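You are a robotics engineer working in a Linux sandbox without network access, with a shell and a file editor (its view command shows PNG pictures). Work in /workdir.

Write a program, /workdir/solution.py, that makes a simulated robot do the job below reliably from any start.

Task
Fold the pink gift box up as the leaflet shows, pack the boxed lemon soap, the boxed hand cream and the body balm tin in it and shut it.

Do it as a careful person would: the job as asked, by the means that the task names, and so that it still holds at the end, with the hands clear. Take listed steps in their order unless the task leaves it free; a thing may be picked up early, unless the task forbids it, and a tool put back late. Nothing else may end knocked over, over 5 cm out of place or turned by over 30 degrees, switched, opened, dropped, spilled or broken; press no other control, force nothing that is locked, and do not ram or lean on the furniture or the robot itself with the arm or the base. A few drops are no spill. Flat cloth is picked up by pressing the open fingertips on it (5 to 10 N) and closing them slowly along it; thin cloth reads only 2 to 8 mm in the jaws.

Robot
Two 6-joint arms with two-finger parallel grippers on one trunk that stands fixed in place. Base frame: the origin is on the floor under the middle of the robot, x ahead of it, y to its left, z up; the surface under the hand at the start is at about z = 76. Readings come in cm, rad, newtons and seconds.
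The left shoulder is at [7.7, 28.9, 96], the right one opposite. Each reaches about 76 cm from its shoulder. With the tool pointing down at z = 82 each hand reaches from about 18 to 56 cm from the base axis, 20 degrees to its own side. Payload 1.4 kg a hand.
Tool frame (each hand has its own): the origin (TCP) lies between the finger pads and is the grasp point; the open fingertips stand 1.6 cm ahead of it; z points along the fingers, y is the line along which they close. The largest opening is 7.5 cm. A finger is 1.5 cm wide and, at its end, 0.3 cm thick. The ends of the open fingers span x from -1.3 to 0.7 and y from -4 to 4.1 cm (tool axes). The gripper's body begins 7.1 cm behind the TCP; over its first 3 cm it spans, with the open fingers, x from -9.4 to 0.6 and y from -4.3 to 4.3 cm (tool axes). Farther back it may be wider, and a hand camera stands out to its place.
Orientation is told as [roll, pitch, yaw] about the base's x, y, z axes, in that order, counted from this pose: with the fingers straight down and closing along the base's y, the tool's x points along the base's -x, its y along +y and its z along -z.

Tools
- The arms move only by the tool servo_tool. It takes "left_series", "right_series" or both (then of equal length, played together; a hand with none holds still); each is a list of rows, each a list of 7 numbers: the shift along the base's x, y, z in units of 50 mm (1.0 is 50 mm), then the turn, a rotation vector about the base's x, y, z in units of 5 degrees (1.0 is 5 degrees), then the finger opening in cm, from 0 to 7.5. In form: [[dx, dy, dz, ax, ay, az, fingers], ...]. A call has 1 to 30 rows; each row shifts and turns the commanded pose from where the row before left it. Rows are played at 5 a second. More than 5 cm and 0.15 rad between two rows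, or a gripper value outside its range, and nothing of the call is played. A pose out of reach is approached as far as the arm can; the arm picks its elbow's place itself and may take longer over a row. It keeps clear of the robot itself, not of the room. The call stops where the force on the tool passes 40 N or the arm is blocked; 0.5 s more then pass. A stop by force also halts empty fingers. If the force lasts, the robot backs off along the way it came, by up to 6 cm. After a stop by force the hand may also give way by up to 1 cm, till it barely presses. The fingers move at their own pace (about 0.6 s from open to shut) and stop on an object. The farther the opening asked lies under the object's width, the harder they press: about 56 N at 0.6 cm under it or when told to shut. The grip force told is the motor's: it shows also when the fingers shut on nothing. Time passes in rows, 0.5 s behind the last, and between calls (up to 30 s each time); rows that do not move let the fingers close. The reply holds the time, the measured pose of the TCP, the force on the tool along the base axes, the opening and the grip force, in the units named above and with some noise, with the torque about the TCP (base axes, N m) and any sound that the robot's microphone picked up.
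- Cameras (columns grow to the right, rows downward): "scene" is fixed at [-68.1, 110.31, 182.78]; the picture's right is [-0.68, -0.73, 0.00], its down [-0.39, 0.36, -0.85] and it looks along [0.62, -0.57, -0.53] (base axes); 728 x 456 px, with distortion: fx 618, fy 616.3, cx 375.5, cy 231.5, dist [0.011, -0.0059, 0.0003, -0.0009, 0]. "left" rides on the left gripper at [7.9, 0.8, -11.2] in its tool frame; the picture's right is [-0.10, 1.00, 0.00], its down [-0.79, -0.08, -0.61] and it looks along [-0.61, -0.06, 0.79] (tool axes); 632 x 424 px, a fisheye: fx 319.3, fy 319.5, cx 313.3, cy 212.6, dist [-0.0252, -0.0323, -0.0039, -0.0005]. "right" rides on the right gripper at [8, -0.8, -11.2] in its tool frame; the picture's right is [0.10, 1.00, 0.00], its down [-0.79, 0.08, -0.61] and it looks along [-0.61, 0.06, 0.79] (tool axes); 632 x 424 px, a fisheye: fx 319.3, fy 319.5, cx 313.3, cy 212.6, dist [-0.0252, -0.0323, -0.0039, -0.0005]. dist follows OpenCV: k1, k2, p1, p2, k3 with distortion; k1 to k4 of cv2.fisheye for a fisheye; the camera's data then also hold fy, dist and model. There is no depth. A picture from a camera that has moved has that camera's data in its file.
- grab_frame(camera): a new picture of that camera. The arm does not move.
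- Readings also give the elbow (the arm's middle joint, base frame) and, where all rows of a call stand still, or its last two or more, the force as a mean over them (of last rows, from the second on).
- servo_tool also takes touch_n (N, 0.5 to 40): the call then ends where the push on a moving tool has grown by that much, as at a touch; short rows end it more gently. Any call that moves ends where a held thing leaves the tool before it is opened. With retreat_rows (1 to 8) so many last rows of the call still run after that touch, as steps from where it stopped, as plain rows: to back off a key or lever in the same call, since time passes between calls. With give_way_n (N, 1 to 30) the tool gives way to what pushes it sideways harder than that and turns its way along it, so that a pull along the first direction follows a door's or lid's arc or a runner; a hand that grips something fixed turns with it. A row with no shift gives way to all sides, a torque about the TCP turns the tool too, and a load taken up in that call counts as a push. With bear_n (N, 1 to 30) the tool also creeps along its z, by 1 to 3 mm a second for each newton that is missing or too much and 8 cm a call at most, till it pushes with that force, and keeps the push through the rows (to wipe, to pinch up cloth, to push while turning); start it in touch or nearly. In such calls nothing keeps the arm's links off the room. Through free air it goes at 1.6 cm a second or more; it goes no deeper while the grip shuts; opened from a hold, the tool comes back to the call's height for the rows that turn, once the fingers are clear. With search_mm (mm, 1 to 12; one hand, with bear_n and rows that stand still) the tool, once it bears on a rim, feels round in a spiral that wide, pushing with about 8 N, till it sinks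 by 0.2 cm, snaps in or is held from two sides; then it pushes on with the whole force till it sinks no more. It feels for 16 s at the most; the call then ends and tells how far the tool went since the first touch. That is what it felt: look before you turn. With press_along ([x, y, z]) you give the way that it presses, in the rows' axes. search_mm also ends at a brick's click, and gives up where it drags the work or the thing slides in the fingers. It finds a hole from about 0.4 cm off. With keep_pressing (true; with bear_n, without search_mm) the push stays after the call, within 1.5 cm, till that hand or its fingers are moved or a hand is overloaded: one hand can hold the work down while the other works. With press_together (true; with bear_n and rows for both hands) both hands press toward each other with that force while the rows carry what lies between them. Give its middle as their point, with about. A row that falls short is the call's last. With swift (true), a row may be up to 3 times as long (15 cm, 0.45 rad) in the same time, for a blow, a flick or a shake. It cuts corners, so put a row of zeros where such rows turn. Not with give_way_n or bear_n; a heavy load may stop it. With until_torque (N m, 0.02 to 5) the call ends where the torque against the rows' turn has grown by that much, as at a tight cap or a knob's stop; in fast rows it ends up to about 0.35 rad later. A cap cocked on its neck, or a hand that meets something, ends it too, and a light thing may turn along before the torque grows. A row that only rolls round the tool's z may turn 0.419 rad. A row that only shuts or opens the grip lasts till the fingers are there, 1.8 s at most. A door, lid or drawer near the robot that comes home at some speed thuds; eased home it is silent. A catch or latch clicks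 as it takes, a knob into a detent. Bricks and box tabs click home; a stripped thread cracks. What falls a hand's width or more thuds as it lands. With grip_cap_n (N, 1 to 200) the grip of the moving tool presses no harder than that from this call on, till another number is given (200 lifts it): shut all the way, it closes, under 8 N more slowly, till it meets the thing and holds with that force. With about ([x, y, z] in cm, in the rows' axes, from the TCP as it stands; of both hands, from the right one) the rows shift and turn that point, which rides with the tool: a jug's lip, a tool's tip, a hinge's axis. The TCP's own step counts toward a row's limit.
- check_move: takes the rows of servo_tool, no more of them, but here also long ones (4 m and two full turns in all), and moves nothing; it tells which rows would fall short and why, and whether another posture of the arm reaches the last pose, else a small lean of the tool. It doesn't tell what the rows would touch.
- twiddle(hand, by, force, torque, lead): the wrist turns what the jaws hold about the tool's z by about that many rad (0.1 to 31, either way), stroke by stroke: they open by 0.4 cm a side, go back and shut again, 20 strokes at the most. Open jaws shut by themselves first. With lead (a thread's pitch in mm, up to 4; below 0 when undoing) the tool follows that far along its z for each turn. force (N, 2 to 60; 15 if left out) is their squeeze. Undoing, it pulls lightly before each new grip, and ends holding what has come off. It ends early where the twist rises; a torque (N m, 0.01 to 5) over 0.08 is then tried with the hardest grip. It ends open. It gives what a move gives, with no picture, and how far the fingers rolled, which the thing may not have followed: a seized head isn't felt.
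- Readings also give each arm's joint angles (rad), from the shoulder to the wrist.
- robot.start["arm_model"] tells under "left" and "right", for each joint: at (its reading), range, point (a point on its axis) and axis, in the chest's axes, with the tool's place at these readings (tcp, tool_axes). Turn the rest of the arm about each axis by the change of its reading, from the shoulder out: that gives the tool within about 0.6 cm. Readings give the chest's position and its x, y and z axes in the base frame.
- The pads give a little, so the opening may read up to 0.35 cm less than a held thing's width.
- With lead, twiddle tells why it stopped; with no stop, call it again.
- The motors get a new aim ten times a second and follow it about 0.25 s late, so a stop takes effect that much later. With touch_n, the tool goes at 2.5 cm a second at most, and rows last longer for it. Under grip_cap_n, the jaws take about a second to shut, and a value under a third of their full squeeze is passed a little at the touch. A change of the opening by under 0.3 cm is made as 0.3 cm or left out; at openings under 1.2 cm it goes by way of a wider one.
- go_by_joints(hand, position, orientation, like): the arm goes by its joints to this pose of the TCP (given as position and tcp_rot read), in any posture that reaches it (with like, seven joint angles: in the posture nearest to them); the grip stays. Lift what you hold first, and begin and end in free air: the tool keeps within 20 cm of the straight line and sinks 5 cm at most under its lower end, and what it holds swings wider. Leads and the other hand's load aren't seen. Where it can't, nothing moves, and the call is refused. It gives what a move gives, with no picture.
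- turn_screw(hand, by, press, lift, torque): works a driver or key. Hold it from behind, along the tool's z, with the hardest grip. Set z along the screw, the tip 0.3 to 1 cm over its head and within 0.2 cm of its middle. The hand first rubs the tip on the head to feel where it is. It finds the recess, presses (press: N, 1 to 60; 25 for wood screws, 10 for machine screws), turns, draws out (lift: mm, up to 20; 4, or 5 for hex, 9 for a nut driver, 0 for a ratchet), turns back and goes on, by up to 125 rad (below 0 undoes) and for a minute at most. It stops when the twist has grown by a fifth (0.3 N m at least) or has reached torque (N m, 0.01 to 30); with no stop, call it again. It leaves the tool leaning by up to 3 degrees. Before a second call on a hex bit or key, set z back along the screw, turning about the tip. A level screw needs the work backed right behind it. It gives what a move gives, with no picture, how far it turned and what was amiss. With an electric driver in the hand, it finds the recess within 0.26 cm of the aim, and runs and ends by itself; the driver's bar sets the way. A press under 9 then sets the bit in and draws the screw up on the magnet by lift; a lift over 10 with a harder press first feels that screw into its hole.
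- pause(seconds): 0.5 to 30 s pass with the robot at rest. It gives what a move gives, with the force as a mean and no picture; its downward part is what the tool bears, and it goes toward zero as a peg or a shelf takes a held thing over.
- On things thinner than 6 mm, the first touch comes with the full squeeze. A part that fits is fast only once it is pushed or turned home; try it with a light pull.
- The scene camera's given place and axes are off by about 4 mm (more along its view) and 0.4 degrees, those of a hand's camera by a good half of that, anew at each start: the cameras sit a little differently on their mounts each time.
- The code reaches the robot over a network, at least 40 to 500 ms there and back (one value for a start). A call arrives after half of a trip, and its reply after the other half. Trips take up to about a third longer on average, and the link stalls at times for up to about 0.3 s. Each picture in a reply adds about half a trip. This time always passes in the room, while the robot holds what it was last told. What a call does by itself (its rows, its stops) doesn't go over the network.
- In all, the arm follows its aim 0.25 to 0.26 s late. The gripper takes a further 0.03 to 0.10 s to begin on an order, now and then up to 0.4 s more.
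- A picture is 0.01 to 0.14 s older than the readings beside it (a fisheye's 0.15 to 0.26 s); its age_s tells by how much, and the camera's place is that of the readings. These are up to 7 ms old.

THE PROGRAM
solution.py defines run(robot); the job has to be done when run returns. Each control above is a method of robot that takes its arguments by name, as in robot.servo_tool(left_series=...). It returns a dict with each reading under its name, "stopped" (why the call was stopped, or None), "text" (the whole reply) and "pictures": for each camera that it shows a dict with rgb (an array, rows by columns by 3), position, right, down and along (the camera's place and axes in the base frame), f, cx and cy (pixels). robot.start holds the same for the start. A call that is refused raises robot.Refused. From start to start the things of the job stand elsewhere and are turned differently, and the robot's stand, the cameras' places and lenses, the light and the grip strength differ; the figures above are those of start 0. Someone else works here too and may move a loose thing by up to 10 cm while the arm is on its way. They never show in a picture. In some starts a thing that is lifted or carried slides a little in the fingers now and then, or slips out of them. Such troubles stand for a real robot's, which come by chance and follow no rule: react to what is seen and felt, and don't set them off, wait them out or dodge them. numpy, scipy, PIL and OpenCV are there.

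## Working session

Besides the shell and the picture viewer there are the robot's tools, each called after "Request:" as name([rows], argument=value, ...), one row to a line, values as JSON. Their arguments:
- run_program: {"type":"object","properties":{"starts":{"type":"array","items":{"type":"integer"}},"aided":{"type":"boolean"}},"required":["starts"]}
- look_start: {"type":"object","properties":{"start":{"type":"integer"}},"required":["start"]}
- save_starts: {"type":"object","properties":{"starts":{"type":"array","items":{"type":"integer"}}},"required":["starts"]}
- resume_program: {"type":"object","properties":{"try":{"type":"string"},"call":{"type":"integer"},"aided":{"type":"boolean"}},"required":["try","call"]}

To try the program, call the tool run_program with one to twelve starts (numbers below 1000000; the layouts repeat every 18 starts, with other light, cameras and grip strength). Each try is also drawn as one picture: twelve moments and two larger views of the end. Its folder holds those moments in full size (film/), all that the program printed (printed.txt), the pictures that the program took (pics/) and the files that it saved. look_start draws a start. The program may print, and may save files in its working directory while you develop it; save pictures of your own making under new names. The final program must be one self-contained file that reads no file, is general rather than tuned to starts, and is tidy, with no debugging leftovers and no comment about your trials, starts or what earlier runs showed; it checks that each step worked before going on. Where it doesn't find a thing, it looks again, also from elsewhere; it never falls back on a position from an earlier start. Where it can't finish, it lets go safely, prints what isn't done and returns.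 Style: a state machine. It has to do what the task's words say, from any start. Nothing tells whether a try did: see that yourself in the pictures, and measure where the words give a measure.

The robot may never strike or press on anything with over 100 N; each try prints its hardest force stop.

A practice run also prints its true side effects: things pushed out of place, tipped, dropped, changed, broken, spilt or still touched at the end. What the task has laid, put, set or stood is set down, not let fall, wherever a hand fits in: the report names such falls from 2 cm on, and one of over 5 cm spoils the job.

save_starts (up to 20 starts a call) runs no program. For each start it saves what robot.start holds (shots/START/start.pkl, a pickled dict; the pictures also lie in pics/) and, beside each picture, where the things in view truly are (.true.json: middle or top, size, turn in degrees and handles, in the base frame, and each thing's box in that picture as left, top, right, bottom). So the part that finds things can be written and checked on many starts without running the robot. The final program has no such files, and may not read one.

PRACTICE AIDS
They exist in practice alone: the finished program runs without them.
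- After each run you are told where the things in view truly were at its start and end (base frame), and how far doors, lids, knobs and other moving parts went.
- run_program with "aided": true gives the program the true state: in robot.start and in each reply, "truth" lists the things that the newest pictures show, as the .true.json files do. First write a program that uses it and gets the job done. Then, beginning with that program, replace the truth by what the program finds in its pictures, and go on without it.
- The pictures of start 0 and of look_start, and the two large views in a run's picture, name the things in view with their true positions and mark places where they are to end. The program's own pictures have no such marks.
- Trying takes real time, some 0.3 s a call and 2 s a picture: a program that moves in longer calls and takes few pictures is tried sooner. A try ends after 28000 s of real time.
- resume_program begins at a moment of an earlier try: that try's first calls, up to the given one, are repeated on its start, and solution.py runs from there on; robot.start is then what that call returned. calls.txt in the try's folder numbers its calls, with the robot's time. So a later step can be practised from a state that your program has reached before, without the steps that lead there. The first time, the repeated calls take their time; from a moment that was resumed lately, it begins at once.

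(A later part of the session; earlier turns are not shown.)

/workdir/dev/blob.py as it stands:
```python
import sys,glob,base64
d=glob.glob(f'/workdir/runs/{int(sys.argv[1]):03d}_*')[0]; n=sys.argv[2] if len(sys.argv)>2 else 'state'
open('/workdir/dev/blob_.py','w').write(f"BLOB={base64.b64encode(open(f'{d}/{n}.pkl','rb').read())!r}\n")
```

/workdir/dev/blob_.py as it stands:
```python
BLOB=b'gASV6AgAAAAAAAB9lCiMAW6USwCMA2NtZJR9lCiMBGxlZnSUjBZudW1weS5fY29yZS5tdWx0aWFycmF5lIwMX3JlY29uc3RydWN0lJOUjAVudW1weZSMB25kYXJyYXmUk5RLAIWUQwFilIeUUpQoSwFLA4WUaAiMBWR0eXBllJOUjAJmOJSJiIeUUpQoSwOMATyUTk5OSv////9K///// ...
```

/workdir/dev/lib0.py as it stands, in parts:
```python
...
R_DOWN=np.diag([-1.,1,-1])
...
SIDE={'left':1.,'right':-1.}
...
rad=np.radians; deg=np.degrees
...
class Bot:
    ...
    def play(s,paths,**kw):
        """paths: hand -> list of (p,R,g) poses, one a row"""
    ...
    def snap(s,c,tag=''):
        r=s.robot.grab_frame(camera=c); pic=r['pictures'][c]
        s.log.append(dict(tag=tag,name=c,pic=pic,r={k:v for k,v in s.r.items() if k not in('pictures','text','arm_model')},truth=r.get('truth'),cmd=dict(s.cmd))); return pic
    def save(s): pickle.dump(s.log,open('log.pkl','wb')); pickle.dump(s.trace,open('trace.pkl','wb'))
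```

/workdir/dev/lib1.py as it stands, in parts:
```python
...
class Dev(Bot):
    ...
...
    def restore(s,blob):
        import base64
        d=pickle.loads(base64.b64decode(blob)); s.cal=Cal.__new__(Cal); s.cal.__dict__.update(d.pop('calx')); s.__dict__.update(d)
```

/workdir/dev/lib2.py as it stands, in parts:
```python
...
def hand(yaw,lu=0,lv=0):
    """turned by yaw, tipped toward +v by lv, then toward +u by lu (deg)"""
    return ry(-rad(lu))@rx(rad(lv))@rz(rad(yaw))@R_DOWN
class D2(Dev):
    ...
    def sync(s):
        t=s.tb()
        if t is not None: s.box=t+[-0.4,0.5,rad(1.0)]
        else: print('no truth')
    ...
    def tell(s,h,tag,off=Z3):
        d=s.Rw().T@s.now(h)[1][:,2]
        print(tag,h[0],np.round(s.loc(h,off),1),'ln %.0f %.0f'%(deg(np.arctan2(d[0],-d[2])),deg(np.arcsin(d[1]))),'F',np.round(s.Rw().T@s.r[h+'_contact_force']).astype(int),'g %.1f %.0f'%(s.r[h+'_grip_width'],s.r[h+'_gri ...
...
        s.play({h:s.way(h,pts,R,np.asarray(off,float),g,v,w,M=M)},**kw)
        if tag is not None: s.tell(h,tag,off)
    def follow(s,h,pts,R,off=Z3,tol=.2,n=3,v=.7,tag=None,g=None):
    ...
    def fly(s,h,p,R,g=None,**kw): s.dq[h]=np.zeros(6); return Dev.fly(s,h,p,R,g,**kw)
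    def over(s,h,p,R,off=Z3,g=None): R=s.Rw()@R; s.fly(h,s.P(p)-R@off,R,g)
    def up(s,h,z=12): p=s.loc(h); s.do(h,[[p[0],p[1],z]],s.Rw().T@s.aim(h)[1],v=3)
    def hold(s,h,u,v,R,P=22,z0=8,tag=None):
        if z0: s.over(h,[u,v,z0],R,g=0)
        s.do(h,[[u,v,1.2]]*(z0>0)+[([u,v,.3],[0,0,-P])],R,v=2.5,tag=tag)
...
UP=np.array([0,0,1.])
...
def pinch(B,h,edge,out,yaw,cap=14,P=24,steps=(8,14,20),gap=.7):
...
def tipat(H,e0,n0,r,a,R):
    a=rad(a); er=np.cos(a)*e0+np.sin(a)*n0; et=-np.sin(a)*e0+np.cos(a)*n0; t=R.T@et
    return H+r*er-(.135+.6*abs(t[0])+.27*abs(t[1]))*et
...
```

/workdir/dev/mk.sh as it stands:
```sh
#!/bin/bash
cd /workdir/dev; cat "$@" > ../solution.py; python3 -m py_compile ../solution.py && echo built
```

```bash
cd /workdir/dev; cat lib1.py; cat lib2.py; cat e11.py; cat util.py
```

```text
from scipy.ndimage import map_coordinates
TABLE=76.0; TH=0.27
def mirror(half):
    half=np.array(half,float); return np.vstack([half,half[::-1]*[-1,1]])
HALF=[(3.2,-19.38),(3.3,-19.68),(6.6,-19.68),(6.7,-19.38),(8.63,-19.38),(8.9,-14.45),(9.5,-14.28),(13.1,-14.28),(14.12,-12.2),(14.12,-8.35),(14.29,-8.3),(14.29,8.3),(14.12,8.35),(14.09,12.2),(13.1,14.27),(9.5,14.27),(8.9,14.4),(10.33,15.15),(11.85,16.87),(13,19.2),(13,27.78),(8.7,29.43),(8.7,30.03),(8.24,30.03),(7.03,34.3)]
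OUTLINE=mirror(HALF)
def samples(poly,step=0.5):
    P=[];N=[]
    for i in range(len(poly)):
        a,b=poly[i],poly[(i+1)%len(poly)]; L=np.linalg.norm(b-a)
        if L<1.2: continue
        n=max(1,int((L-0.6)/step)); t=(0.3+(L-0.6)*(np.arange(n)+0.5)/n)/L; d=(b-a)/L
        P+=list(a+t[:,None]*(b-a)); N+=[[d[1],-d[0]]]*n
    return np.c_[P,np.full(len(P),TH)],np.c_[N,np.zeros(len(P))]
OUT_P,OUT_N=samples(OUTLINE)
def chan(rgb):
    f=rgb.astype(np.float32); c=f[...,0]-f[...,1]; s=f.sum(2)+10
    return c,(c/s>0.055)&((f[...,2]-f[...,1])/s>-0.045)&(s>130),s/3
def cam_pose(pic): return np.array(pic['position']),np.array([pic['right'],pic['down'],pic['along']]).T
def fit_flat(pic,pos,Rc,rng=(30,20,12,8,5,3,3)):
    """camera pose in the box frame"""
    c,pink,v=chan(pic['rgb']); H,W=c.shape; pk=pink.astype(np.float32); Pw,Nw=OUT_P,OUT_N
    for r in rng:
        uv=project(pic,Pw,pos,Rc); t=project(pic,Pw+0.05*np.cross([0,0,1],Nw),pos,Rc)-uv; n=np.c_[t[:,1],-t[:,0]]; n/=np.linalg.norm(n,axis=1)[:,None]
        n*=np.sign(((project(pic,Pw+0.05*Nw,pos,Rc)-uv)*n).sum(1))[:,None]
        k=np.arange(-r-4,r+4.01,0.5); S=uv[:,None]+k[None,:,None]*n[:,None]
        g=lambda m:map_coordinates(m,[S[...,1],S[...,0]],order=1,cval=0)
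        C=g(c);K=g(pk);V=g(v); obs=[];idx=[]
        for i in range(len(Pw)):
            if not(4<uv[i,0]<W-4 and 4<uv[i,1]<H-4): continue
            j=np.nonzero((K[i,8:-9]>=0.5)&(K[i,9:-8]<0.5))[0]+8
            j=[a for a in j if K[i,a-8:a].mean()>0.7 and K[i,a+2:a+9].mean()<0.2 and V[i,a+8]>0.75*V[i,a-6]]
            if not j: continue
            a=min(j,key=lambda a:abs(k[a])); hi,lo=C[i,a-7:a-4].mean(),C[i,a+5:a+8].mean()
            if hi-lo<10: continue
            obs.append(uv[i]+(k[a-4]-0.25+0.5*np.clip((C[i,a-4:a+5]-lo)/(hi-lo),0,1).sum())*n[i]); idx.append(i)
        if len(idx)<30: return None
        obs=np.array(obs); nn=n[idx]; Pi=Pw[idx]
        f=lambda x:((project(pic,Pi,pos+x[:3],rv(x[3:])@Rc)-obs)*nn).sum(1)
        s=least_squares(lambda x:np.r_[f(x),x[:3]*0.3,x[3:]*3],np.zeros(6),loss='cauchy',f_scale=max(0.7,r/4))
        pos=pos+s.x[:3]; Rc=rv(s.x[3:])@Rc
    res=f(s.x)
    return pos,Rc,np.median(np.abs(res)),len(res),np.linalg.inv(s.jac.T@s.jac)
def grav(h,q):
    p,R,P,Z=fk(h,q,True)
    com=np.array([(P[1]+P[2])/2,(P[2]+P[3])/2,(P[3]+P[4])/2,P[4]+3*R[:,2],P[4]+8*R[:,2]+R[:,0]]); m=np.array([1.4,1.0,0.45,0.4,0.65])*0.0981
    g=np.zeros(6)
    for i in range(1,6):
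        d=m[i-1:]@(com[i-1:]-P[i]); g[i]=-d[1]*Z[i,0]+d[0]*Z[i,1]
    return g
CAL_MEAN=np.r_[np.zeros(6),rad([0,0.05,0.08,0.5,0.5,0.5]),np.zeros(6)]
CAL_SD=np.r_[rad([2,2,2,3,3,3]),rad([1e-3,0.05,0.1,0.4,0.4,0.3]),0.2,0.2,0.25,rad([.25,.25,.25])]
def finger_edges(w):
    P=[];T=[];N=[]
    for sg in (1,-1):
        for a,b,n,t in [((.667,.27,1.53),(.854,.66,-1.5),(0,1,0),np.linspace(.1,1,10)),((-.544,0,1.53),(-2.78,0,-1.5),(-1,0,0),np.linspace(.08,1,10)),((.667,0,1.53),(.667,.27,1.53),(0,0,1),np.array([.35,.5,.65])),((.667,0,1.53),(-.544,0,1.53),(0,0,1),np.array([.3,.5,.7]))]:
            a=np.array(a);b=np.array(b); m=np.array([1,sg,1]); P+=list((a+t[:,None]*(b-a)+[0,w/2,0])*m); T+=[unit(b-a)*m]*len(t); N+=[np.array(n)*m]*len(t)
    return np.array(P),np.array(T),np.array(N)
MOUNT_SD=np.r_[.22,.2,.25,rad([.22,.22,.22])]
def fit_mount(pics,t0,R0,w=7.5):
    P,T,N=finger_edges(w); x=np.zeros(6); gray=[p['rgb'].astype(np.float32).mean(2) for p in pics]; pic=pics[0]
    for r in (20,14,9,6,4,4):
        t,R=t0+x[:3],rv(x[3:])@R0; uv=project(pic,P,t,R); d=project(pic,P+0.05*T,t,R)-uv; n=np.c_[d[:,1],-d[:,0]]; n/=np.linalg.norm(n,axis=1)[:,None]
        n*=np.sign(((project(pic,P+0.05*N,t,R)-uv)*n).sum(1))[:,None]
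        k=np.arange(-r,r+.01,0.25); S=uv[:,None]+k[None,:,None]*n[:,None]; V=np.mean([map_coordinates(g,[S[...,1],S[...,0]],order=1) for g in gray],0)
        G=np.maximum(V[:,4:]-V[:,:-4],0); kk=k[2:-2]; j=G.argmax(1); wt=G**2*(np.abs(kk[None]-kk[j][:,None])<1.6); obs=uv+((wt*kk).sum(1)/(wt.sum(1)+1e-6))[:,None]*n
        s=least_squares(lambda x:np.r_[((project(pic,P,t0+x[:3],rv(x[3:])@R0)-obs)*n).sum(1)/0.3,x/MOUNT_SD],x,loss='soft_l1',x_scale=MOUNT_SD); x=s.x
    return x,np.linalg.inv(s.jac.T@s.jac),np.median(np.abs(s.fun))*0.3
class Cal:
    def __init__(s,st):
        s.x={h:CAL_MEAN.copy() for h in HANDS}; s.mount={}; s.seen={}
        for h in HANDS:
            p,R=read_pose(st,h); pos,Rc=cam_pose(st['pictures'][h]); U,_,V=np.linalg.svd(R.T@Rc); s.mount[h]=(R.T@(pos-p),U@V)
    def q_of(s,h,pic):
        pos,Rc=cam_pose(pic); U,_,V=np.linalg.svd(Rc); R=U@V@s.mount[h][1].T; return ik(h,pos-R@s.mount[h][0],R)[0]
    def true(s,h,q,x=None,g=None):
        x=s.x[h] if x is None else x; return fk(h,q+x[:6]+x[6:12]*(grav(h,q) if g is None else g))
    def cam(s,h,q,x=None,g=None):
        x=s.x[h] if x is None else x; p,R=s.true(h,q,x,g); return p+R@(s.mount[h][0]+x[12:15]),R@rv(x[15:18])@s.mount[h][1]
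    def to_read(s,h,p,R):
        q,m=ik(h,p,R); x=s.x[h]; q=q-x[:6]-x[6:12]*grav(h,q); return fk(h,q)
    def solve(s,obs,box):
        G=[grav(o[0],o[1]) for o in obs]; Wt=[np.linalg.inv(np.linalg.cholesky(o[4]*1.0+np.diag(np.r_[[0.1]*3,[rad(0.25)]*3]**2))) for o in obs]
        def f(z):
            X={'left':z[:18],'right':z[18:36]}; Rb=rz(z[38]); c=np.r_[z[36:38],TABLE]; r=[((X[h]-CAL_MEAN)/CAL_SD)[:12] for h in HANDS]+[s.seen[h][1]@(X[h][12:]-s.seen[h][0]) for h in HANDS]
            for (h,q,pos,Rc,_),g,w in zip(obs,G,Wt):
                p,R=s.cam(h,q,X[h],g); r.append(w@np.r_[Rb.T@(p-c)-pos,cv2.Rodrigues(Rb.T@R@Rc.T)[0].ravel()])
            return np.concatenate(r)
        z=least_squares(f,np.r_[s.x['left'],s.x['right'],box],x_scale=np.r_[CAL_SD,CAL_SD,1,1,.02],loss='soft_l1',f_scale=2.,max_nfev=15)
        s.x={'left':z.x[:18],'right':z.x[18:36]}; print('cal rms',z.fun[36:].std(),z.x[36:38],deg(z.x[38]))
        for h in HANDS: print(h,deg(s.x[h][:12]),s.x[h][12:15],deg(s.x[h][15:]))
        return z.x[36:]
def tool(yaw,lean=(0,0)):
    """fingers down turned by yaw (deg), then tipped so that they point toward the base's x, y by lean (deg)"""
    return rv(rad([lean[1],-lean[0],0]))@rz(rad(yaw))@R_DOWN
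TIP=np.array([0,0,1.66])
class Dev(Bot):
    def setup(s):
        s.cal=Cal(s.robot.start); b=[t for t in s.robot.start['truth'] if t['name']=='pink gift box'][0]; s.box=np.r_[b['centre'][:2],rad(b['yaw'])]
        obs=[]; c=s.box[:2]
        for h in HANDS:
            o='right' if h=='left' else 'left'; sd=SIDE[h]; pics=[]
            s.fly(o,[28,SIDE[o]*22,96],R_DOWN)
            for x,y,z,yaw,lean in [(33,6,92,0,(8,0)),(33,4,84,-70,(0,-10)),(40,6,86,-20,(30,0)),(31,6,82,30,(-5,-25)),(35,10,88,-100,(10,-35)),(32,8,81,-45,(-10,5)),(26,8,86,-100,(0,-5))]:
                s.fly(h,[x,c[1]-4+sd*(y+2),z],tool(sd*yaw,(lean[0],sd*lean[1]))); pic=s.snap(h,'cal'); pics.append(pic)
                if len(pics)==1:
                    p,R=read_pose(s.r,h); pos,Rc=cam_pose(pic); U,_,V=np.linalg.svd(R.T@Rc); s.cal.mount[h]=(R.T@(pos-p),U@V)
                q=s.cal.q_of(h,pic); p,R=s.cal.cam(h,q); Rb=rz(s.box[2]); F=fit_flat(pic,Rb.T@(p-np.r_[c,TABLE]),Rb.T@R)
                if F and F[2]<0.6: obs.append((h,q,F[0],F[1],F[4]))
                else: print('bad fit',h,F and F[2:4])
            x,C,e=fit_mount(pics,*s.cal.mount[h]); s.cal.seen[h]=(x,np.linalg.inv(np.linalg.cholesky(C))); s.cal.x[h][12:]=x; print('mount',x[:3],deg(x[3:]),e)
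        s.fly(h,[28,sd*22,96],R_DOWN)
        s.box=s.cal.solve(obs,s.box)
    def flight(s,h,p,R,g=None,v=4.,w=0.14):
        """free move: straight where that stays in reach, else by the joints"""
        p=np.asarray(p,float); g=s.g[h] if g is None else g
        end=s.cal.to_read(h,p-R@TIP,R); q1,m=ik(h,*end)
        if m<0.01: print('REACH',h,p,deg(q1),m); raise RuntimeError('reach')
        path=s.line(h,*end,g,v,w); q0,m0=ik(h,*s.cmd[h])
        Q=[ik(h,a,b) for a,b,_ in path]
        if min(m for _,m in Q)>min(0.02,m0-1e-3) and np.abs(np.diff([q0]+[q for q,_ in Q],axis=0)).max()<0.35: return path
        for n in range(len(path),200):
            path=[(*fk(h,q0+(q1-q0)*k/n),g) for k in range(n+1)]
            if all(np.linalg.norm(a[0]-b[0])<=v and np.linalg.norm(logr(a[1]@b[1].T))<=w for a,b in zip(path,path[1:])): return path[1:]
    def fly(s,h,p,R,g=None,**kw): return s.play({h:s.flight(h,p,R,g)},**kw)
    def W(s,p): return np.r_[s.box[:2],TABLE]+rz(s.box[2])@np.asarray(p,float)
    def now(s,h):
        p,R=s.cal.true(h,ik(h,*read_pose(s.r,h))[0]); return p+R@TIP,R
    def nowb(s,h): return rz(s.box[2]).T@(s.now(h)[0]-np.r_[s.box[:2],TABLE])
    def aim(s,h):
        p,R=s.cal.true(h,ik(h,*s.cmd[h])[0]); return p+R@TIP,R
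    def path(s,h,way,v=3.,w=0.12):
        """way: (tip,R,g) true poses"""
        out=[]; a=s.aim(h); g=s.g[h]
        for p,R,g2 in way:
            R=a[1] if R is None else R; g=g if g2 is None else g2
            for pp,RR,_ in s.line(h,p,R,g,v,w,start=a):
                if ik(h,pp-RR@TIP,RR)[1]<0.0: print('REACH',h,pp,ik(h,pp-RR@TIP,RR))
                out.append((*s.cal.to_read(h,pp-RR@TIP,RR),g))
            a=(np.asarray(p,float),R)
        return out
    def go(s,h,p,R=None,g=None,v=3.,w=0.12,**kw): return s.play({h:s.path(h,[(p,R,g)],v,w)},**kw)
    def ang(s,truth=None):
        T=truth or s.r['truth']; b=[t for t in T if t['name']=='pink gift box']
        return ' '.join(f"{''.join(w[0] for w in t['name'][14:].split())}={t['now']:.0f}" for t in T if 'now' in t and abs(t['now'])>=1)+(f" box{b[0]['centre']} {b[0]['yaw']} t{b[0]['tilt']}" if b else '')
    def say(s,h,tag=''): print(tag,h[0],'tip',s.nowb(h),'F',rz(s.box[2]).T@s.r[h+'_contact_force'],'g',s.r[h+'_grip_width'],s.ang())
    def keep(s,name='state'): pickle.dump({k:v for k,v in s.__dict__.items() if k not in('robot','log','r','cal','trace')}|{'calx':s.cal.__dict__},open(name+'.pkl','wb'))
    def restore(s,blob):
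        import base64
        d=pickle.loads(base64.b64decode(blob)); s.cal=Cal.__new__(Cal); s.cal.__dict__.update(d.pop('calx')); s.__dict__.update(d)
KQ=np.array([80,80,80,10,10,10.]); Z3=np.zeros(3)
def hand(yaw,lu=0,lv=0):
    """turned by yaw, tipped toward +v by lv, then toward +u by lu (deg)"""
    return ry(-rad(lu))@rx(rad(lv))@rz(rad(yaw))@R_DOWN
class D2(Dev):
    def __init__(s,robot): Dev.__init__(s,robot); s.dq={h:np.zeros(6) for h in HANDS}
    def Rw(s): return rz(s.box[2]-np.pi)
    def P(s,p): return np.r_[s.box[:2],TABLE]+s.Rw()@np.asarray(p,float)
    def now(s,h):
        q=ik(h,*read_pose(s.r,h))[0]; p,R=s.cal.true(h,q,g=grav(h,q)-KQ*(ik(h,*s.cmd[h])[0]-q)); return p+R@TIP,R
    def aim(s,h):
        q=ik(h,*s.cmd[h])[0]-s.dq[h]; p,R=s.cal.true(h,q,g=grav(h,q)-KQ*s.dq[h]); return p+R@TIP,R
    def loc(s,h,off=Z3): p,R=s.now(h); return s.Rw().T@(p+R@off-np.r_[s.box[:2],TABLE])
    def tb(s):
        b=[t for t in s.r['truth'] if t['name']=='pink gift box']
        return np.r_[b[0]['centre'][:2],rad(b[0]['yaw'])] if b else None
    def sync(s):
        t=s.tb()
        if t is not None: s.box=t+[-0.4,0.5,rad(1.0)]
        else: print('no truth')
    def way(s,h,pts,R,off=Z3,g=None,v=1.5,w=0.1,dq=None,M=Z3):
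        """pts: p or (p,F) or (p,F,R) in the work frame; F is what the finger exerts"""
        out=[]; p0,R0=s.aim(h); p0=p0+R0@off; d0=s.dq[h]; g=s.g[h] if g is None else g; x=s.cal.x[h]
        for e in pts:
            e=(e,) if np.ndim(e[0])==0 else e
            p1=s.P(e[0]); F=s.Rw()@(np.asarray(e[1],float) if len(e)>1 else Z3); R1=s.Rw()@(e[2] if len(e)>2 else R)
            _,_,P,Z=fk(h,ik(h,p1-R1@(off+TIP),R1)[0],True); d1=(np.cross(Z,(p1-P)/100)@F+Z@(s.Rw()@M))/KQ if dq is None else dq; a=logr(R1@R0.T)
            n=int(np.ceil(max(np.linalg.norm(p1-p0)/v,np.linalg.norm(a)/w+np.linalg.norm(d1-d0)/0.04,1e-6)))
            for k in range(1,n+1):
                t=k/n; Rk=rv(a*t)@R0; d=d0+(d1-d0)*t; q,m=ik(h,p0+(p1-p0)*t-Rk@(off+TIP),Rk); q=q-x[:6]-x[6:12]*(grav(h,q)-KQ*d)+d
                if m<0 or min((q-LIM[:,0]).min(),(LIM[:,1]-q).min())<0.01: print('REACH',h,e[0],deg(q),m)
                out.append((*fk(h,q),g))
            p0,R0,d0=p1,R1,d1
        s.dq[h]=d0
        return out
    def tell(s,h,tag,off=Z3):
        d=s.Rw().T@s.now(h)[1][:,2]
        print(tag,h[0],np.round(s.loc(h,off),1),'ln %.0f %.0f'%(deg(np.arctan2(d[0],-d[2])),deg(np.arcsin(d[1]))),'F',np.round(s.Rw().T@s.r[h+'_contact_force']).astype(int),'g %.1f %.0f'%(s.r[h+'_grip_width'],s.r[h+'_gripper_force']),s.ang())
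    def do(s,h,pts,R,off=Z3,g=None,v=1.5,tag=None,M=Z3,w=.1,**kw):
        s.play({h:s.way(h,pts,R,np.asarray(off,float),g,v,w,M=M)},**kw)
        if tag is not None: s.tell(h,tag,off)
    def follow(s,h,pts,R,off=Z3,tol=.2,n=3,v=.7,tag=None,g=None):
        off=np.asarray(off,float)
        for i,p in enumerate(list(pts)+[pts[-1]]*n):
            p,Ri=p if len(p)==2 else (p,R)
            if i>=len(pts) and np.linalg.norm(s.loc(h,off)-p)<tol: break
            d=ik(h,*s.cmd[h])[0]-ik(h,*read_pose(s.r,h))[0]; d*=min(1,1/(np.abs(d/rad([5,7,6,13,13,13])).max()+1e-9))
            s.play({h:s.way(h,[p],Ri,off,g,v,dq=d)})
            if tag is not None and tag.endswith('+'): s.tell(h,tag,off)
        if tag is not None and not tag.endswith('+'): s.tell(h,tag+str(i),off)
    def fly(s,h,p,R,g=None,**kw): s.dq[h]=np.zeros(6); return Dev.fly(s,h,p,R,g,**kw)
    def over(s,h,p,R,off=Z3,g=None): R=s.Rw()@R; s.fly(h,s.P(p)-R@off,R,g)
    def up(s,h,z=12): p=s.loc(h); s.do(h,[[p[0],p[1],z]],s.Rw().T@s.aim(h)[1],v=3)
    def hold(s,h,u,v,R,P=22,z0=8,tag=None):
        if z0: s.over(h,[u,v,z0],R,g=0)
        s.do(h,[[u,v,1.2]]*(z0>0)+[([u,v,.3],[0,0,-P])],R,v=2.5,tag=tag)
    def drag(s,h,x,y,P=6,n=2):
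        for i in range(n):
            R=s.Rw().T@s.aim(h)[1]; d=s.Rw().T@np.r_[np.array([x,y])-s.box[:2],0]; p=s.loc(h); f=unit(d)*P*.7-[0,0,P]; p[2]=.3
            if np.linalg.norm(d)<.5: break
            s.do(h,[(p,[0,0,-P]),(p,f),(p+d,f),(p+d,[0,0,-P])],R,v=1); s.sync(); s.tell(h,'drag')
    def ang(s):
        T=s.r['truth']; b=[t for t in T if t['name']=='pink gift box']
        nm=lambda n:''.join({'right':'N','left':'F'}.get(w,w[0]) for w in n[14:].split())
        return ' '.join(sorted(f"{nm(t['name'])}={t['now']:.0f}" for t in T if 'now' in t and abs(t['now'])>=1))+(f" |{b[0]['centre'][0]},{b[0]['centre'][1]},{b[0]['yaw']:.0f},t{b[0]['tilt']:.0f}" if b else '')
UP=np.array([0,0,1.])
def arc(hinge,out,L,a,Fr,Ft,drop=0):
    a=rad(a); er=np.cos(a)*out+np.sin(a)*UP; et=-np.sin(a)*out+np.cos(a)*UP
    return hinge+L*er-drop*UP,Ft*et-Fr*er

def pinch(B,h,edge,out,yaw,cap=14,P=24,steps=(8,14,20),gap=.7):
    ax=np.cross(out,UP); Rt=lambda t:rv(rad(t)*ax)@hand(yaw); fy=np.sign(Rt(0)[:,1]@out); A=lambda w:np.array([0,-fy*(w/2+.27),0])
    pa=edge+out*(gap-7.77); R=Rt(-2)
    B.over(h,pa+6*UP,R,A(7.5),7.5); B.follow(h,[pa+1.2*UP],R,A(7.5),v=2); B.do(h,[(pa+.27*UP,-6*UP)],R,A(7.5),v=.4,M=-.15*ax)
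    pa=B.loc(h,A(7.5)); B.do(h,[(pa,-P*UP)],R,A(7.5),M=-.35*ax)
    B.play({h:[(*B.cmd[h],0.)]*6},grip_cap_n=cap); w=B.r[h+'_grip_width']; B.tell(h,'shut',A(w))
    for t in steps:
        B.do(h,[(B.loc(h,A(w))*[1,1,0]+pa*UP,-P*UP)],Rt(t),A(w),M=.3*ax,w=.03); w=B.r[h+'_grip_width']; B.tell(h,t,A(w))
    B.do(h,[pa+.3*UP,pa+6*UP],Rt(t),A(7.5),g=7.5,v=2,tag='off',grip_cap_n=200); B.sync()
def side(B,h,sg,v,a0,th=10):
    R=hand(-90*SIDE[h],-th*sg,-30*SIDE[h]); fy=np.sign(R[0,1]*sg); off=np.array([0.3,3.75*fy,0]); out=np.array([sg,0,0.]); H=np.array([9.15*sg,v,0])
    at=lambda r,z:H+r*out+[0,0,z]
    B.over(h,at(6.,7),R,off,7.5); B.follow(h,[at(6.,.8)],R,off,v=2)
    for a in (25,40,55): B.do(h,[arc(H,out,5.14,a,4,4,1.3)],R,off,v=.7,tag=a)
    B.follow(h,[at(r,3.5) for r in (1,0,-.8)],R,off,tag='f+')
    B.do(h,[at(2,3.5)],R,off,tag='free'); B.up(h)
def tipat(H,e0,n0,r,a,R):
    a=rad(a); er=np.cos(a)*e0+np.sin(a)*n0; et=-np.sin(a)*e0+np.cos(a)*n0; t=R.T@et
    return H+r*er-(.135+.6*abs(t[0])+.27*abs(t[1]))*et
X=np.array([1.,0,0]); Y=np.array([0,1.,0])
def ear(B,h,su,sv,sig=82,last=165,tag=''):
    c,s_=np.cos(rad(sig)),np.sin(rad(sig)); er=su*c*X+s_*UP; et=-su*s_*X+c*UP; H=np.array([9.15*su,8.35*sv,.13])+2.2*er
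    Ra=lambda a:hand(50*sv,np.interp(a,[0,90,160],[25,5,-10] if su<0 else [-10,0,15]),-20*sv)
    if su<0 and sv<0: Ra=lambda a:hand(np.interp(a,[0,90],[-68,-50]),np.interp(a,[0,90,160],[13,3,-10]),np.interp(a,[0,90],[0,15]))
    T=lambda a,r=4.8:(tipat(H,sv*Y,et,r,a,Ra(a)),Ra(a))
    p,R=T(-15); B.over(h,p+6*UP,R,g=0); B.do(h,[p],R,v=2)
    B.follow(h,[T(k) for k in (0,20,45,70,95,120,140,155,last)],R,tag=tag,n=1,v=1)
    B.do(h,[(T(k)[0],Z3,T(k)[1]) for k in np.linspace(last,65,5)],R,tag='free')
    p,R=T(65); B.do(h,[p+7*UP],R,v=2.5)
def run(robot):
    B=D2(robot); B.restore(BLOB); B.up('left'); B.fly('left',[28,20,90],R_DOWN)
    B.hold('right',0,-4,hand(0,0,30),18); B.sync(); R=hand(-60,0,-30); H=np.array([-9.15,4,.13]); h='left'
    T=lambda a,r=4:tipat(H,-X,UP,r,a,R)
    B.over(h,[-13.5,4,8],R,g=0); B.do(h,[[-13.5,4,2.5]],R)
    B.follow(h,[T(k) for k in (60,80,100,120,135)],R,n=0,tag='to'); B.do(h,[(T(140),[8,0,-9])],R,tag='press')
    B.do(h,[T(k) for k in np.linspace(135,65,5)],R,tag='free'); B.up(h,12); B.fly(h,[30,16,88],hand(0)); B.sync()
    Rr=hand(0,0,30); B.do('right',[[0,-4,1],[-7,-1,1]],Rr); B.follow('right',[[-10,-1,1],[-12,-1,1]],Rr,n=1); B.sync(); B.tell('right','pushed'); B.do('right',[[0,-4,1]],Rr); B.hold('right',0,-4,Rr,18,z0=0)
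    if B.box[0]>37: B.box[0]=34.5
    ear(B,h,-1,1,tag='e+'); B.sync(); ear(B,h,1,1,tag='e')
    B.snap('left'); B.up('right'); B.fly('right',[32,-25,90],hand(-30)); B.hold('left',0,3,hand(0,0,-30),18); B.sync()
    ear(B,'right',1,-1,tag='e'); B.sync(); ear(B,'right',-1,-1,tag='e')
    B.snap('right'); B.snap('scene')
    B.save(); B.keep()
from lib0 import *
import json,glob,os
def box_pose(truth):
    T={t['name']:t for t in truth}; b=T['pink gift box']; return np.array(b['centre']),rad(b['yaw'])
def lastrun(): return sorted(glob.glob('/workdir/runs/*'))[-1]
def load(n):
    d=glob.glob(f'/workdir/runs/{n:03d}_*')[0]; return pickle.load(open(d+'/log.pkl','rb'))
def tile(ims,cols,path='/tmp/a.png',scale=1):
    ims=[cv2.resize(i,None,fx=scale,fy=scale,interpolation=cv2.INTER_AREA if scale<1 else cv2.INTER_CUBIC) for i in ims]
    h=max(i.shape[0] for i in ims); w=max(i.shape[1] for i in ims); rows=-(-len(ims)//cols)
    o=np.zeros((rows*h,cols*w,3),np.uint8)
    for k,i in enumerate(ims): o[k//cols*h:k//cols*h+i.shape[0],k%cols*w:k%cols*w+i.shape[1]]=i
    cv2.imwrite(path,o[...,::-1])
exec(open('/workdir/dev/lib1.py').read())
def dev_state(n,name='state'):
    import base64
    d=glob.glob(f'/workdir/runs/{n:03d}_*')[0]; B=Dev.__new__(Dev); B.restore(base64.b64encode(open(f'{d}/{name}.pkl','rb').read())); return B
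def tip_from_pic(B,e,box=None):
    h=e['name']; box=B.box if box is None else box; q=B.cal.q_of(h,e['pic']); p,R=B.cal.cam(h,q); Rb=rz(box[2]); c=np.r_[box[:2],TABLE]
    F=fit_flat(e['pic'],Rb.T@(p-c),Rb.T@R,(12,8,5,3,3)); x=B.cal.x[h]
    Rt=F[1]@(rv(x[15:18])@B.cal.mount[h][1]).T; pt=F[0]-Rt@(B.cal.mount[h][0]+x[12:15])
    p2,R2=B.cal.true(h,q)
    return pt+Rt@TIP,Rt,Rb.T@(p2+R2@TIP-c),Rb.T@R2,F[2:4]
```

View /workdir/start0/pics/000_scene.png

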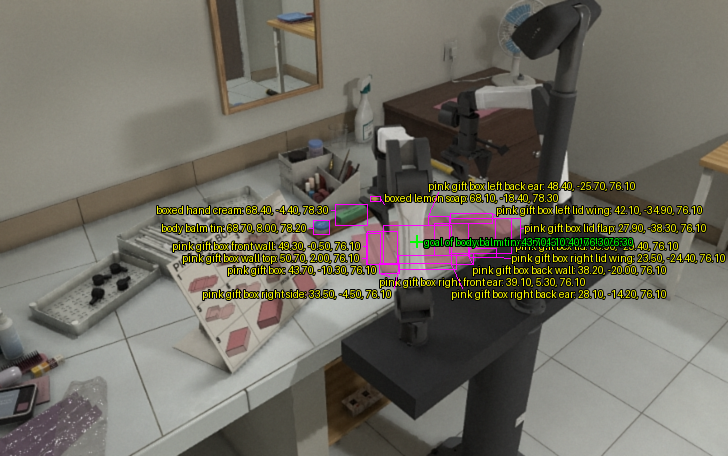

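```bash
cd /workdir; ls runs/024_start5 runs/024_start5/film runs/024_start5/pics; cat runs/024_start5/printed.txt | tail -30; tail -5 runs/022_start5/calls.txt; cat shots/5/pics/000_scene.true.json 2>/dev/null | head -50 || ls shots/5
```

```text
runs/024_start5:
calls.txt
film
film.png
log.pkl
pics
printed.txt
solution.py
trace.pkl

runs/024_start5/film:
00_387s.png
01_387s.png
02_388s.png
03_388s.png
04_388s.png
05_409s.png
06_409s.png
07_431s.png
08_431s.png
09_431s.png
10_433s.png
11_433s.png

runs/024_start5/pics:
223_scene.json
223_scene.png
to4 l [-7.1  4.   3.5] ln -1 -30 F [-5  2  1] g 0.0 43 Fbe=-2 Ffe=-3 Fs=84 Ns=126 |38.1,-5.8,174,t0
press l [-6.2  4.   2.9] ln 0 -30 F [-9 -1  8] g 0.0 43 Fbe=-2 Ffe=-3 Fs=84 Nbe=-8 Nfe=-8 Ns=139 |38.1,-5.8,174,t0
free l [-11.4   4.1   3.3] ln -1 -30 F [ 1 -1  0] g 0.0 44 Fbe=-2 Ffe=-3 Fs=84 Nbe=-1 Nfe=-1 Ns=81 |38.1,-5.8,174,t0
pushed r [-8.6 -0.4  1. ] ln 3 30 F [ 1  0 -1] g 0.0 44 Fbe=-2 Ffe=-3 Fs=84 Nbe=-1 Nfe=-1 Ns=72 |34.5,-5.4,179,t0
STOP stopped in row 3 (left hand): the force on the tool passed its limit at 40 N (the readings are from after the stop); the commanded pose is now the measured one
176 384.6 s pause
177 386.2 s servo_tool
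178 386.6 s grab_frame
179 387.1 s grab_frame
180 387.6 s grab_frame
{"time_s": 0.0, "things": [{"name": "pink gift box", "centre": [35.7, -5.3, 76.1], "size": [18.3, 17.3, 0.3], "yaw": -178.0, "tilt": 0, "foot_top_z": [76.0, 76.3], "box": [343, 153, 444, 221]}, {"name": "boxed lemon soap", "centre": [58.9, 0.0, 78.3], "size": [7.5, 4.8, 2.6], "yaw": -98.0, "tilt": 0, "foot_top_z": [77.0, 79.6], "box": [315, 217, 351, 254]}, {"name": "pink gift box inside", "top": [35.7, -5.4, 76.3], "size": [15.6, 13.6], "yaw": -178.0}, {"name": "boxed hand cream", "centre": [56.5, -13.8, 78.3], "size": [11.5, 3.0, 2.6], "yaw": -98.0, "tilt": 0, "foot_top_z": [77.0, 79.6], "box": [286, 178, 322, 218]}, {"name": "body balm tin", "centre": [54.4, -26.2, 78.2], "size": [5.2, 5.2, 2.4], "yaw": -100.0, "tilt": 0, "foot_top_z": [77.0, 79.4], "box": [271, 159, 293, 179]}, {"name": "pink gift box right front ear", "centre": [23.5, 5.5, 76.1], "handles": [[23.9, 7.8, 76.1]], "moves": "turns", "axis": [1.0, 0.04, 0.0], "pivot": [23.6, 2.5, 76.1], "now": -0.0, "shut_open": [90.0, 0.0], "box": [445, 175, 472, 194]}, {"name": "pink gift box back wall", "centre": [36.2, -16.5, 76.1], "moves": "turns", "axis": [-1.0, -0.04, 0.0], "pivot": [36.1, -13.9, 76.1], "now": -0.0, "shut_open": [90.0, 0.0], "box": [329, 144, 394, 185]}, {"name": "pink gift box lid", "centre": [36.6, -27.2, 76.1], "moves": "turns", "axis": [-1.0, -0.04, 0.0], "pivot": [36.3, -19.0, 76.1], "now": 0.0, "shut_open": [90.0, 0.0], "box": [291, 121, 380, 174]}, {"name": "pink gift box front wall", "centre": [35.2, 6.0, 76.1], "moves": "turns", "axis": [1.0, 0.04, 0.0], "pivot": [35.3, 3.4, 76.1], "now": -0.0, "shut_open": [90.0, 0.0], "box": [392, 185, 455, 232]}, {"name": "pink gift box wall top", "centre": [35.1, 8.8, 76.1], "moves":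 "turns", "axis": [1.0, 0.04, 0.0], "pivot": [35.1, 8.5, 76.1], "now": -0.0, "shut_open": [90.0, 0.0], "box": [409, 198, 456, 233]}, {"name": "pink gift box right side", "centre": [24.0, -5.8, 76.1], "moves": "turns", "axis": [-0.04, 1.0, 0.0], "pivot": [26.6, -5.7, 76.1], "now": 0.0, "shut_open": [90.0, 0.0], "box": [395, 146, 455, 184]}, {"name": "pink gift box right lid wing", "centre": [26.0, -28.0, 76.1], "handles": [[24.5, -29.2, 76.1]], "moves": "turns", "axis": [-0.04, 1.0, 0.0], "pivot": [27.9, -27.6, 76.1], "now": 0.0, "shut_open": [90.0, 0.0], "box": [343, 118, 380, 144]}, {"name": "pink gift box right back ear", "centre": [24.5, -16.9, 76.1], "handles": [[25.0, -19.1, 76.1]], "moves": "turns", "axis": [-1.0, -0.04, 0.0], "pivot": [24.3, -14.1, 76.1], "now": 0.0, "shut_open": [90.0, 0.0], "box": [381, 139, 408, 153]}, {"name": "pink gift box inner wall", "centre": [35.0, 11.7, 76.1], "handles": [[34.9, 13.4, 76.1]], "moves": "turns", "axis": [1.0, 0.04, 0.0], "pivot": [35.1, 9.2, 76.1], "now": -0.0, "shut_open": [90.0, 0.0], "box": [411, 200, 466, 244]}, {"name": "pink gift box left lid wing", "centre": [47.3, -27.0, 76.1], "handles": [[48.9, -28.2, 76.1]], "moves": "turns", "axis": [0.04, -1.0, 0.0], "pivot": [45.3, -26.8, 76.1], "now": 0.0, "shut_open": [90.0, 0.0], "box": [284, 147, 329, 175]}, {"name": "pink gift box left back ear", "centre": [47.9, -15.9, 76.1], "handles": [[46.9, -18.2, 76.1]], "moves": "turns", "axis": [-1.0, -0.04, 0.0], "pivot": [47.8, -13.1, 76.1], "now": 0.0, "shut_open": [90.0, 0.0], "box": [316, 174, 342, 194]}]}
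```

```bash
cd /workdir/dev; cat > lib3.py <<'EOF'
def grip(B,h,g,n=4,**kw): B.play({h:[(*B.cmd[h],float(g))]*n},**kw)
def turn_ear(B,h,su,sv,last=152,r=4.3,z=3.2):
    H=np.array([9.15*su,8.35*sv,z]); d=lambda e:np.cos(rad(e))*sv*Y-np.sin(rad(e))*su*X
    Ra=lambda e:hand(-90*su*sv+e*su*sv); T=lambda e:(H+r*d(e),Z3,Ra(e)); e0=0 if su>0 else 30
    p=H+4*d(0)+.8*su*X
    B.over(h,p+6*UP,Ra(e0),g=7.5); B.follow(h,[p],Ra(e0),v=2,tol=.4,n=2,tag='at')
    B.do(h,[T(e0)],None,g=0,v=.8); grip(B,h,0,2); B.tell(h,'shut')
    B.do(h,[T(e) for e in np.linspace(e0,90,8)[1:]],None,tag='90')
    B.do(h,[T(e) for e in np.linspace(90,last,7)[1:]],None,tag='end')
    B.do(h,[T(e) for e in np.linspace(last,80,7)[1:]],None)
    grip(B,h,3); B.do(h,[T(80)[0]+6*UP],Ra(80),v=2.5,tag='free')
def carry(B,h,su,v,goal):
    R=hand(-90*SIDE[h]); p=np.array([9.15*su,v,3.])
    B.over(h,p+[su,0,6],R,g=7.5); B.follow(h,[p],R,v=2,tol=.4,n=2); grip(B,h,0); B.tell(h,'pinched'); return R,p
EOF
cat > e12.py <<'EOF'
def run(robot):
    B=D2(robot); B.restore(BLOB); B.up('left'); B.fly('left',[28,20,90],R_DOWN)
    B.hold('right',0,-4,hand(0,0,30),18); B.sync(); R=hand(-60,0,-30); H=np.array([-9.15,4,.13]); h='left'
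    T=lambda a,r=4:tipat(H,-X,UP,r,a,R)
    B.over(h,[-13.5,4,8],R,g=0); B.do(h,[[-13.5,4,2.5]],R)
    B.follow(h,[T(k) for k in (60,80,100,120,135)],R,n=0); B.do(h,[(T(140),[8,0,-9])],R)
    B.do(h,[T(k) for k in np.linspace(135,65,5)],R,tag='free'); B.up(h,12); B.up('right',10); B.fly('right',[30,-25,90],hand(0)); B.sync()
    R,p=carry(B,h,-1,2,None); B.box=np.array([34,-4,np.pi]); B.follow(h,[p],R,v=1.5,tag='moved'); grip(B,h,4); B.up(h,10); B.sync()
    B.fly(h,[30,16,88],hand(0)); B.hold('right',0,-5,hand(0,0,35),18); B.sync()
    turn_ear(B,h,-1,1); B.sync(); turn_ear(B,h,1,1); B.snap('left')
    B.fly(h,[30,16,88],hand(0)); B.up('right'); B.fly('right',[32,-25,90],hand(-30)); B.hold('left',0,3,hand(0,0,-35),18); B.sync()
    turn_ear(B,'right',-1,-1); B.sync(); turn_ear(B,'right',1,-1)
    B.snap('right'); B.snap('scene')
    B.save(); B.keep()
EOF
./mk.sh lib0.py lib1.py lib2.py lib3.py blob_.py e12.py && python3 mock.py
```

```text
built
mock ok 66 calls
```

Request:
resume_program(try="022_start5", call=180, aided=true)

```text
start 5: the program ran to its end; ended at 544 s after 76 calls; force stops 0; side effects: gb box is still touched; gb box left front ear is still touched; picture: runs/025_start5/film.png
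truly, at the start (base frame, cm): pink gift box middle [35.7, -5.3, 76.1], turned -178.0 degrees; boxed lemon soap middle [58.9, 0.0, 78.3], turned -98.0 degrees; pink gift box inside top [35.7, -5.4, 76.3], turned -178.0 degrees; boxed hand cream middle [56.5, -13.8, 78.3], turned -98.0 degrees; body balm tin middle [54.4, -26.2, 78.2], turned -100.0 degrees; pink gift box right front ear middle [23.5, 5.5, 76.1], turned to -0.0 degrees (shut 90.0, open 0.0); pink gift box back wall middle [36.2, -16.5, 76.1], turned to -0.0 degrees (shut 90.0, open 0.0); pink gift box lid middle [36.6, -27.2, 76.1], turned to 0.0 degrees (shut 90.0, open 0.0); pink gift box front wall middle [35.2, 6.0, 76.1], turned to -0.0 degrees (shut 90.0, open 0.0); pink gift box wall top middle [35.1, 8.8, 76.1], turned to -0.0 degrees (shut 90.0, open 0.0); pink gift box right side middle [24.0, -5.8, 76.1], turned to 0.0 degrees (shut 90.0, open 0.0); pink gift box right lid wing middle [26.0, -28.0, 76.1], turned to 0.0 degrees (shut 90.0, open 0.0); pink gift box right back ear middle [24.5, -16.9, 76.1], turned to 0.0 degrees (shut 90.0, open 0.0); pink gift box inner wall middle [35.0, 11.7, 76.1], turned to -0.0 degrees (shut 90.0, open 0.0); pink gift box left lid wing middle [47.3, -27.0, 76.1], turned to 0.0 degrees (shut 90.0, open 0.0); pink gift box left back ear middle [47.9, -15.9, 76.1], turned to 0.0 degrees (shut 90.0, open 0.0)
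truly, at the end (base frame, cm): pink gift box middle [34.7, -4.6, 76.2], turned -179.0 degrees; boxed lemon soap middle [58.9, 0.0, 78.3], turned -98.0 degrees; pink gift box inside top [34.7, -4.7, 76.3], turned -179.0 degrees; boxed hand cream middle [56.5, -13.8, 78.3], turned -98.0 degrees; body balm tin middle [54.4, -26.2, 78.2], turned -100.0 degrees; pink gift box front wall middle [34.5, 6.7, 76.2], turned to 0.7 degrees (shut 90.0, open 0.0); pink gift box left front ear middle [41.1, 5.3, 78.6], turned to 60.1 degrees (shut 90.0, open 0.0); pink gift box left back ear middle [41.1, -13.4, 78.6], turned to 77.9 degrees (shut 90.0, open 0.0); pink gift box right front ear middle [27.5, 4.3, 79.3], turned to 77.6 degrees (shut 90.0, open 0.0); pink gift box wall top middle [34.4, 9.6, 76.2], turned to 0.0 degrees (shut 90.0, open 0.0); pink gift box left side middle [43.8, -4.4, 78.7], turned to 91.3 degrees (shut 90.0, open 0.0); pink gift box back wall middle [34.8, -15.8, 76.2], turned to -0.1 degrees (shut 90.0, open 0.0); pink gift box inner wall middle [34.4, 12.4, 76.2], turned to 0.0 degrees (shut 90.0, open 0.0); pink gift box right side middle [24.9, -4.7, 78.6], turned to 76.2 degrees (shut 90.0, open 0.0); pink gift box right back ear middle [27.8, -13.6, 79.3], turned to 78.4 degrees (shut 90.0, open 0.0); pink gift box lid middle [35.0, -26.5, 76.2], turned to 0.1 degrees (shut 90.0, open 0.0)
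truly, parts that move: pink gift box right front ear turns from 90 (shut) to 0 (open) degrees: -0 at the start, -9.7 to 149.6 on the way, 77.6 at the end; pink gift box back wall turns from 90 (shut) to 0 (open) degrees: -0 at the start, -1.3 to 0.4 on the way, -0.1 at the end; pink gift box lid turns from 90 (shut) to 0 (open) degrees: 0 at the start, -0.7 to 0.2 on the way, 0.1 at the end; pink gift box front wall turns from 90 (shut) to 0 (open) degrees: -0 at the start, -0 to 1.2 on the way, 0.7 at the end; pink gift box wall top turns from 90 (shut) to 0 (open) degrees: -0 at the start, -0 to -0 on the way, 0 at the end; pink gift box right side turns from 90 (shut) to 0 (open) degrees: 0 at the start, 0 to 139.8 on the way, 76.2 at the end; pink gift box right lid wing turns from 90 (shut) to 0 (open) degrees: 0 at the start, 0 to 0.1 on the way, 0.1 at the end; pink gift box right back ear turns from 90 (shut) to 0 (open) degrees: 0 at the start, -9.7 to 150.6 on the way, 78.4 at the end
 l [-11.4   4.1   3.2] ln -1 -30 F [ 1 -1  0] g 0.0 44 Fbe=-2 Fs=84 Nbe=-1 Nfe=-1 Ns=81 |38.2,-5.8,174,t0
pinched l [-9.   2.2  2.6] ln -0 1 F [-1  0  0] g 0.2 57 Fs=84 Nbe=-1 Nfe=-1 Ns=90 |37.9,-6.1,174,t0
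moved3 l [-9.4  2.2  2.9] ln -0 1 F [-1  1 -2] g 0.2 57 Fs=84 Nbe=-1 Nfe=-1 Ns=89 |34.3,-4.3,180,t1
at2 l [-10.   12.4   3.1] ln 0 0 F [-1  1  1] g 7.5 0 Fbe=-2 Fs=84 Nbe=-1 Nfe=-1 Ns=76 |34.3,-4.3,180,t0
shut l [-7.  12.3  3. ] ln -0 -0 F [-3  2 -1] g 0.2 56 Fbe=-2 Ffe=-2 Fs=84 Nbe=-1 Nfe=30 Ns=89 |34.2,-4.2,-180,t0
90 l [-4.8  8.4  3. ] ln 0 -1 F [-1  0  0] g 0.2 57 Fbe=-2 Ffe=-2 Fs=84 Nbe=-1 Nfe=88 Ns=88 |34.2,-4.2,-180,t0
end l [-7.   4.1  3.1] ln 1 -0 F [-1 -3 -3] g 0.2 57 Fbe=-2 Ffe=-2 Fs=84 Nbe=-1 Nfe=150 Ns=88 |34.2,-4.1,180,t0
free l [-5.1  9.6  8.5] ln -1 1 F [ 0  0 -2] g 3.0 0 Fbe=-2 Ffe=-2 Fs=84 Nbe=-1 Nfe=78 Ns=76 |34.2,-4.1,180,t0
at1 l [10.  12.3  3.4] ln 0 -0 F [-2  2  0] g 7.5 0 Fbe=-2 Ffe=-2 Fs=84 Nbe=-1 Nfe=78 Ns=76 |34.2,-4.1,180,t0
shut l [ 9.3 12.6  2.9] ln -0 0 F [ 2 -2  1] g 0.2 57 Fbe=-11 Fs=89 Nbe=-1 Nfe=78 Ns=76 |34.2,-4.1,180,t0
90 l [4.6 8.2 3. ] ln -1 0 F [-3  1 -1] g 0.2 57 Fbe=-11 Ffe=89 Fs=90 Nbe=-1 Nfe=78 Ns=76 |34.2,-4.1,180,t0
end l [7.  4.2 3. ] ln -0 0 F [ 1 -3  0] g 0.2 57 Fbe=-11 Ffe=151 Fs=89 Nbe=-1 Nfe=78 Ns=76 |34.2,-4.1,180,t0
free l [4.8 9.3 8.3] ln -1 1 F [0 1 1] g 3.0 0 Fbe=-2 Ffe=79 Fs=84 Nbe=-1 Nfe=78 Ns=76 |34.2,-4.1,180,t0
at2 r [-10.  -12.3   3.1] ln -0 -0 F [1 0 2] g 7.5 0 Ffe=64 Fs=92 Nbe=-1 Nfe=78 Ns=76 |34.0,-4.4,180,t0
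shut r [ -6.9 -11.8   3.3] ln 0 0 F [-2 -1  1] g 0.2 57 Ffe=64 Fs=92 Nbe=31 Nfe=78 Ns=89 bw=-1 fw=1 |34.2,-4.3,179,t1
90 r [-4.7 -8.5  3.2] ln 0 -0 F [ 0  1 -1] g 0.2 57 Fbe=-2 Ffe=63 Fs=92 Nbe=89 Nfe=78 Ns=88 |34.4,-4.4,-179,t1
end r [-6.8 -4.8  3.1] ln 0 -1 F [ 0  0 -2] g 0.2 57 Fbe=-2 Ffe=63 Fs=92 Nbe=151 Nfe=78 Ns=88 |34.4,-4.5,-179,t0
free r [-5.1 -9.4  8.7] ln -1 -1 F [-1  0 -1] g 3.0 0 Fbe=-2 Ffe=63 Fs=92 Nbe=78 Nfe=78 Ns=76 |34.4,-4.5,-180,t0
at2 r [  9.9 -12.5   3.2] ln -0 -0 F [0 0 1] g 7.5 0 Fbe=-2 Ffe=63 Fs=92 Nfe=78 Ns=76 |34.5,-4.5,-179,t0
shut r [  9.5 -12.5   2.8] ln -0 -0 F [2 1 0] g 0.2 57 Ffe=63 Fs=90 Nfe=78 Ns=76 |34.6,-4.6,-179,t0
90 r [ 5.1 -8.3  2.8] ln 0 -0 F [-2 -1  0] g 0.2 57 Fbe=90 Ffe=63 Fs=91 Nbe=78 Nfe=78 Ns=76 |34.6,-4.5,-179,t0
end r [ 7.1 -4.7  2.9] ln 0 -0 F [-1 -1  1] g 0.2 57 Fbe=148 Ffe=63 Fs=91 Nbe=78 Nfe=78 Ns=76 |34.6,-4.5,-179,t1
free r [ 4.8 -9.2  8.5] ln -1 -0 F [ 0  0 -2] g 3.0 0 Fbe=78 Ffe=60 Fs=91 Nbe=78 Nfe=78 Ns=76 |34.7,-4.6,-179,t0
```

```bash
cd /workdir/dev; python3 - <<'EOF'
s=open('lib2.py').read()
s=s.replace("""            for k in range(1,n+1):
                t=k/n; Rk""","""            g0=g; g1=e[3] if len(e)>3 else g
            for k in range(1,n+1):
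                t=k/n; g=g0+(g1-g0)*t; Rk""")
open('lib2.py','w').write(s)
EOF
cat >> lib3.py <<'EOF'
def chain(f,b,r=3.6):
    """outer face of the inner wall: (inward, up) from the front hinge on the table"""
    d=lambda a:np.array([-np.cos(rad(a)),np.sin(rad(a))])
    return np.array([0,.13])+5.1*d(f)+.7*d(f+b/2)+r*d(f+b)-.135*d(f+b+90)
def rollpose(f,b,u,F,w=None,t=50):
    Bp=chain(f,b); A=np.array([-.135,2.3])
    if w is None: w=np.linalg.norm(Bp-A); t=deg(np.arctan2(*(Bp-A)[::-1]))
    c=Bp-w/2*np.array([np.cos(rad(t)),np.sin(rad(t))])
    return (np.array([u,8.65-c[0],c[1]]),np.array([0,-F[0],F[1]]),hand(0,0,-max(t,0)),float(w))
EOF
cat > e13.py <<'EOF'
def run(robot):
    B=D2(robot); B.restore(BLOB); B.up('left'); B.fly('left',[28,14,92],R_DOWN); B.sync(); h='right'
    R,p=carry(B,h,-1,-2,None); B.box=np.array([33.5,-11,np.pi]); B.follow(h,[p],R,v=1.5,tag='moved'); grip(B,h,4); B.up(h,10); B.fly(h,[30,-28,92],hand(0)); B.sync()
    h='left'; u=-1.5
    pinch(B,h,np.array([u,19.38,0]),Y,0,steps=(10,20,28))
    pinch(B,h,np.array([u,19.3,0]),Y,0,steps=(15,28))
    B.snap(h); B.keep(); B.save()
EOF
python3 blob.py 25; ./mk.sh lib0.py lib1.py lib2.py lib3.py blob_.py e13.py && python3 mock.py; tail -2 ../runs/025_start5/calls.txt
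```

```text
built
mock ok 26 calls
255 542.8 s grab_frame
256 543.3 s grab_frame
```

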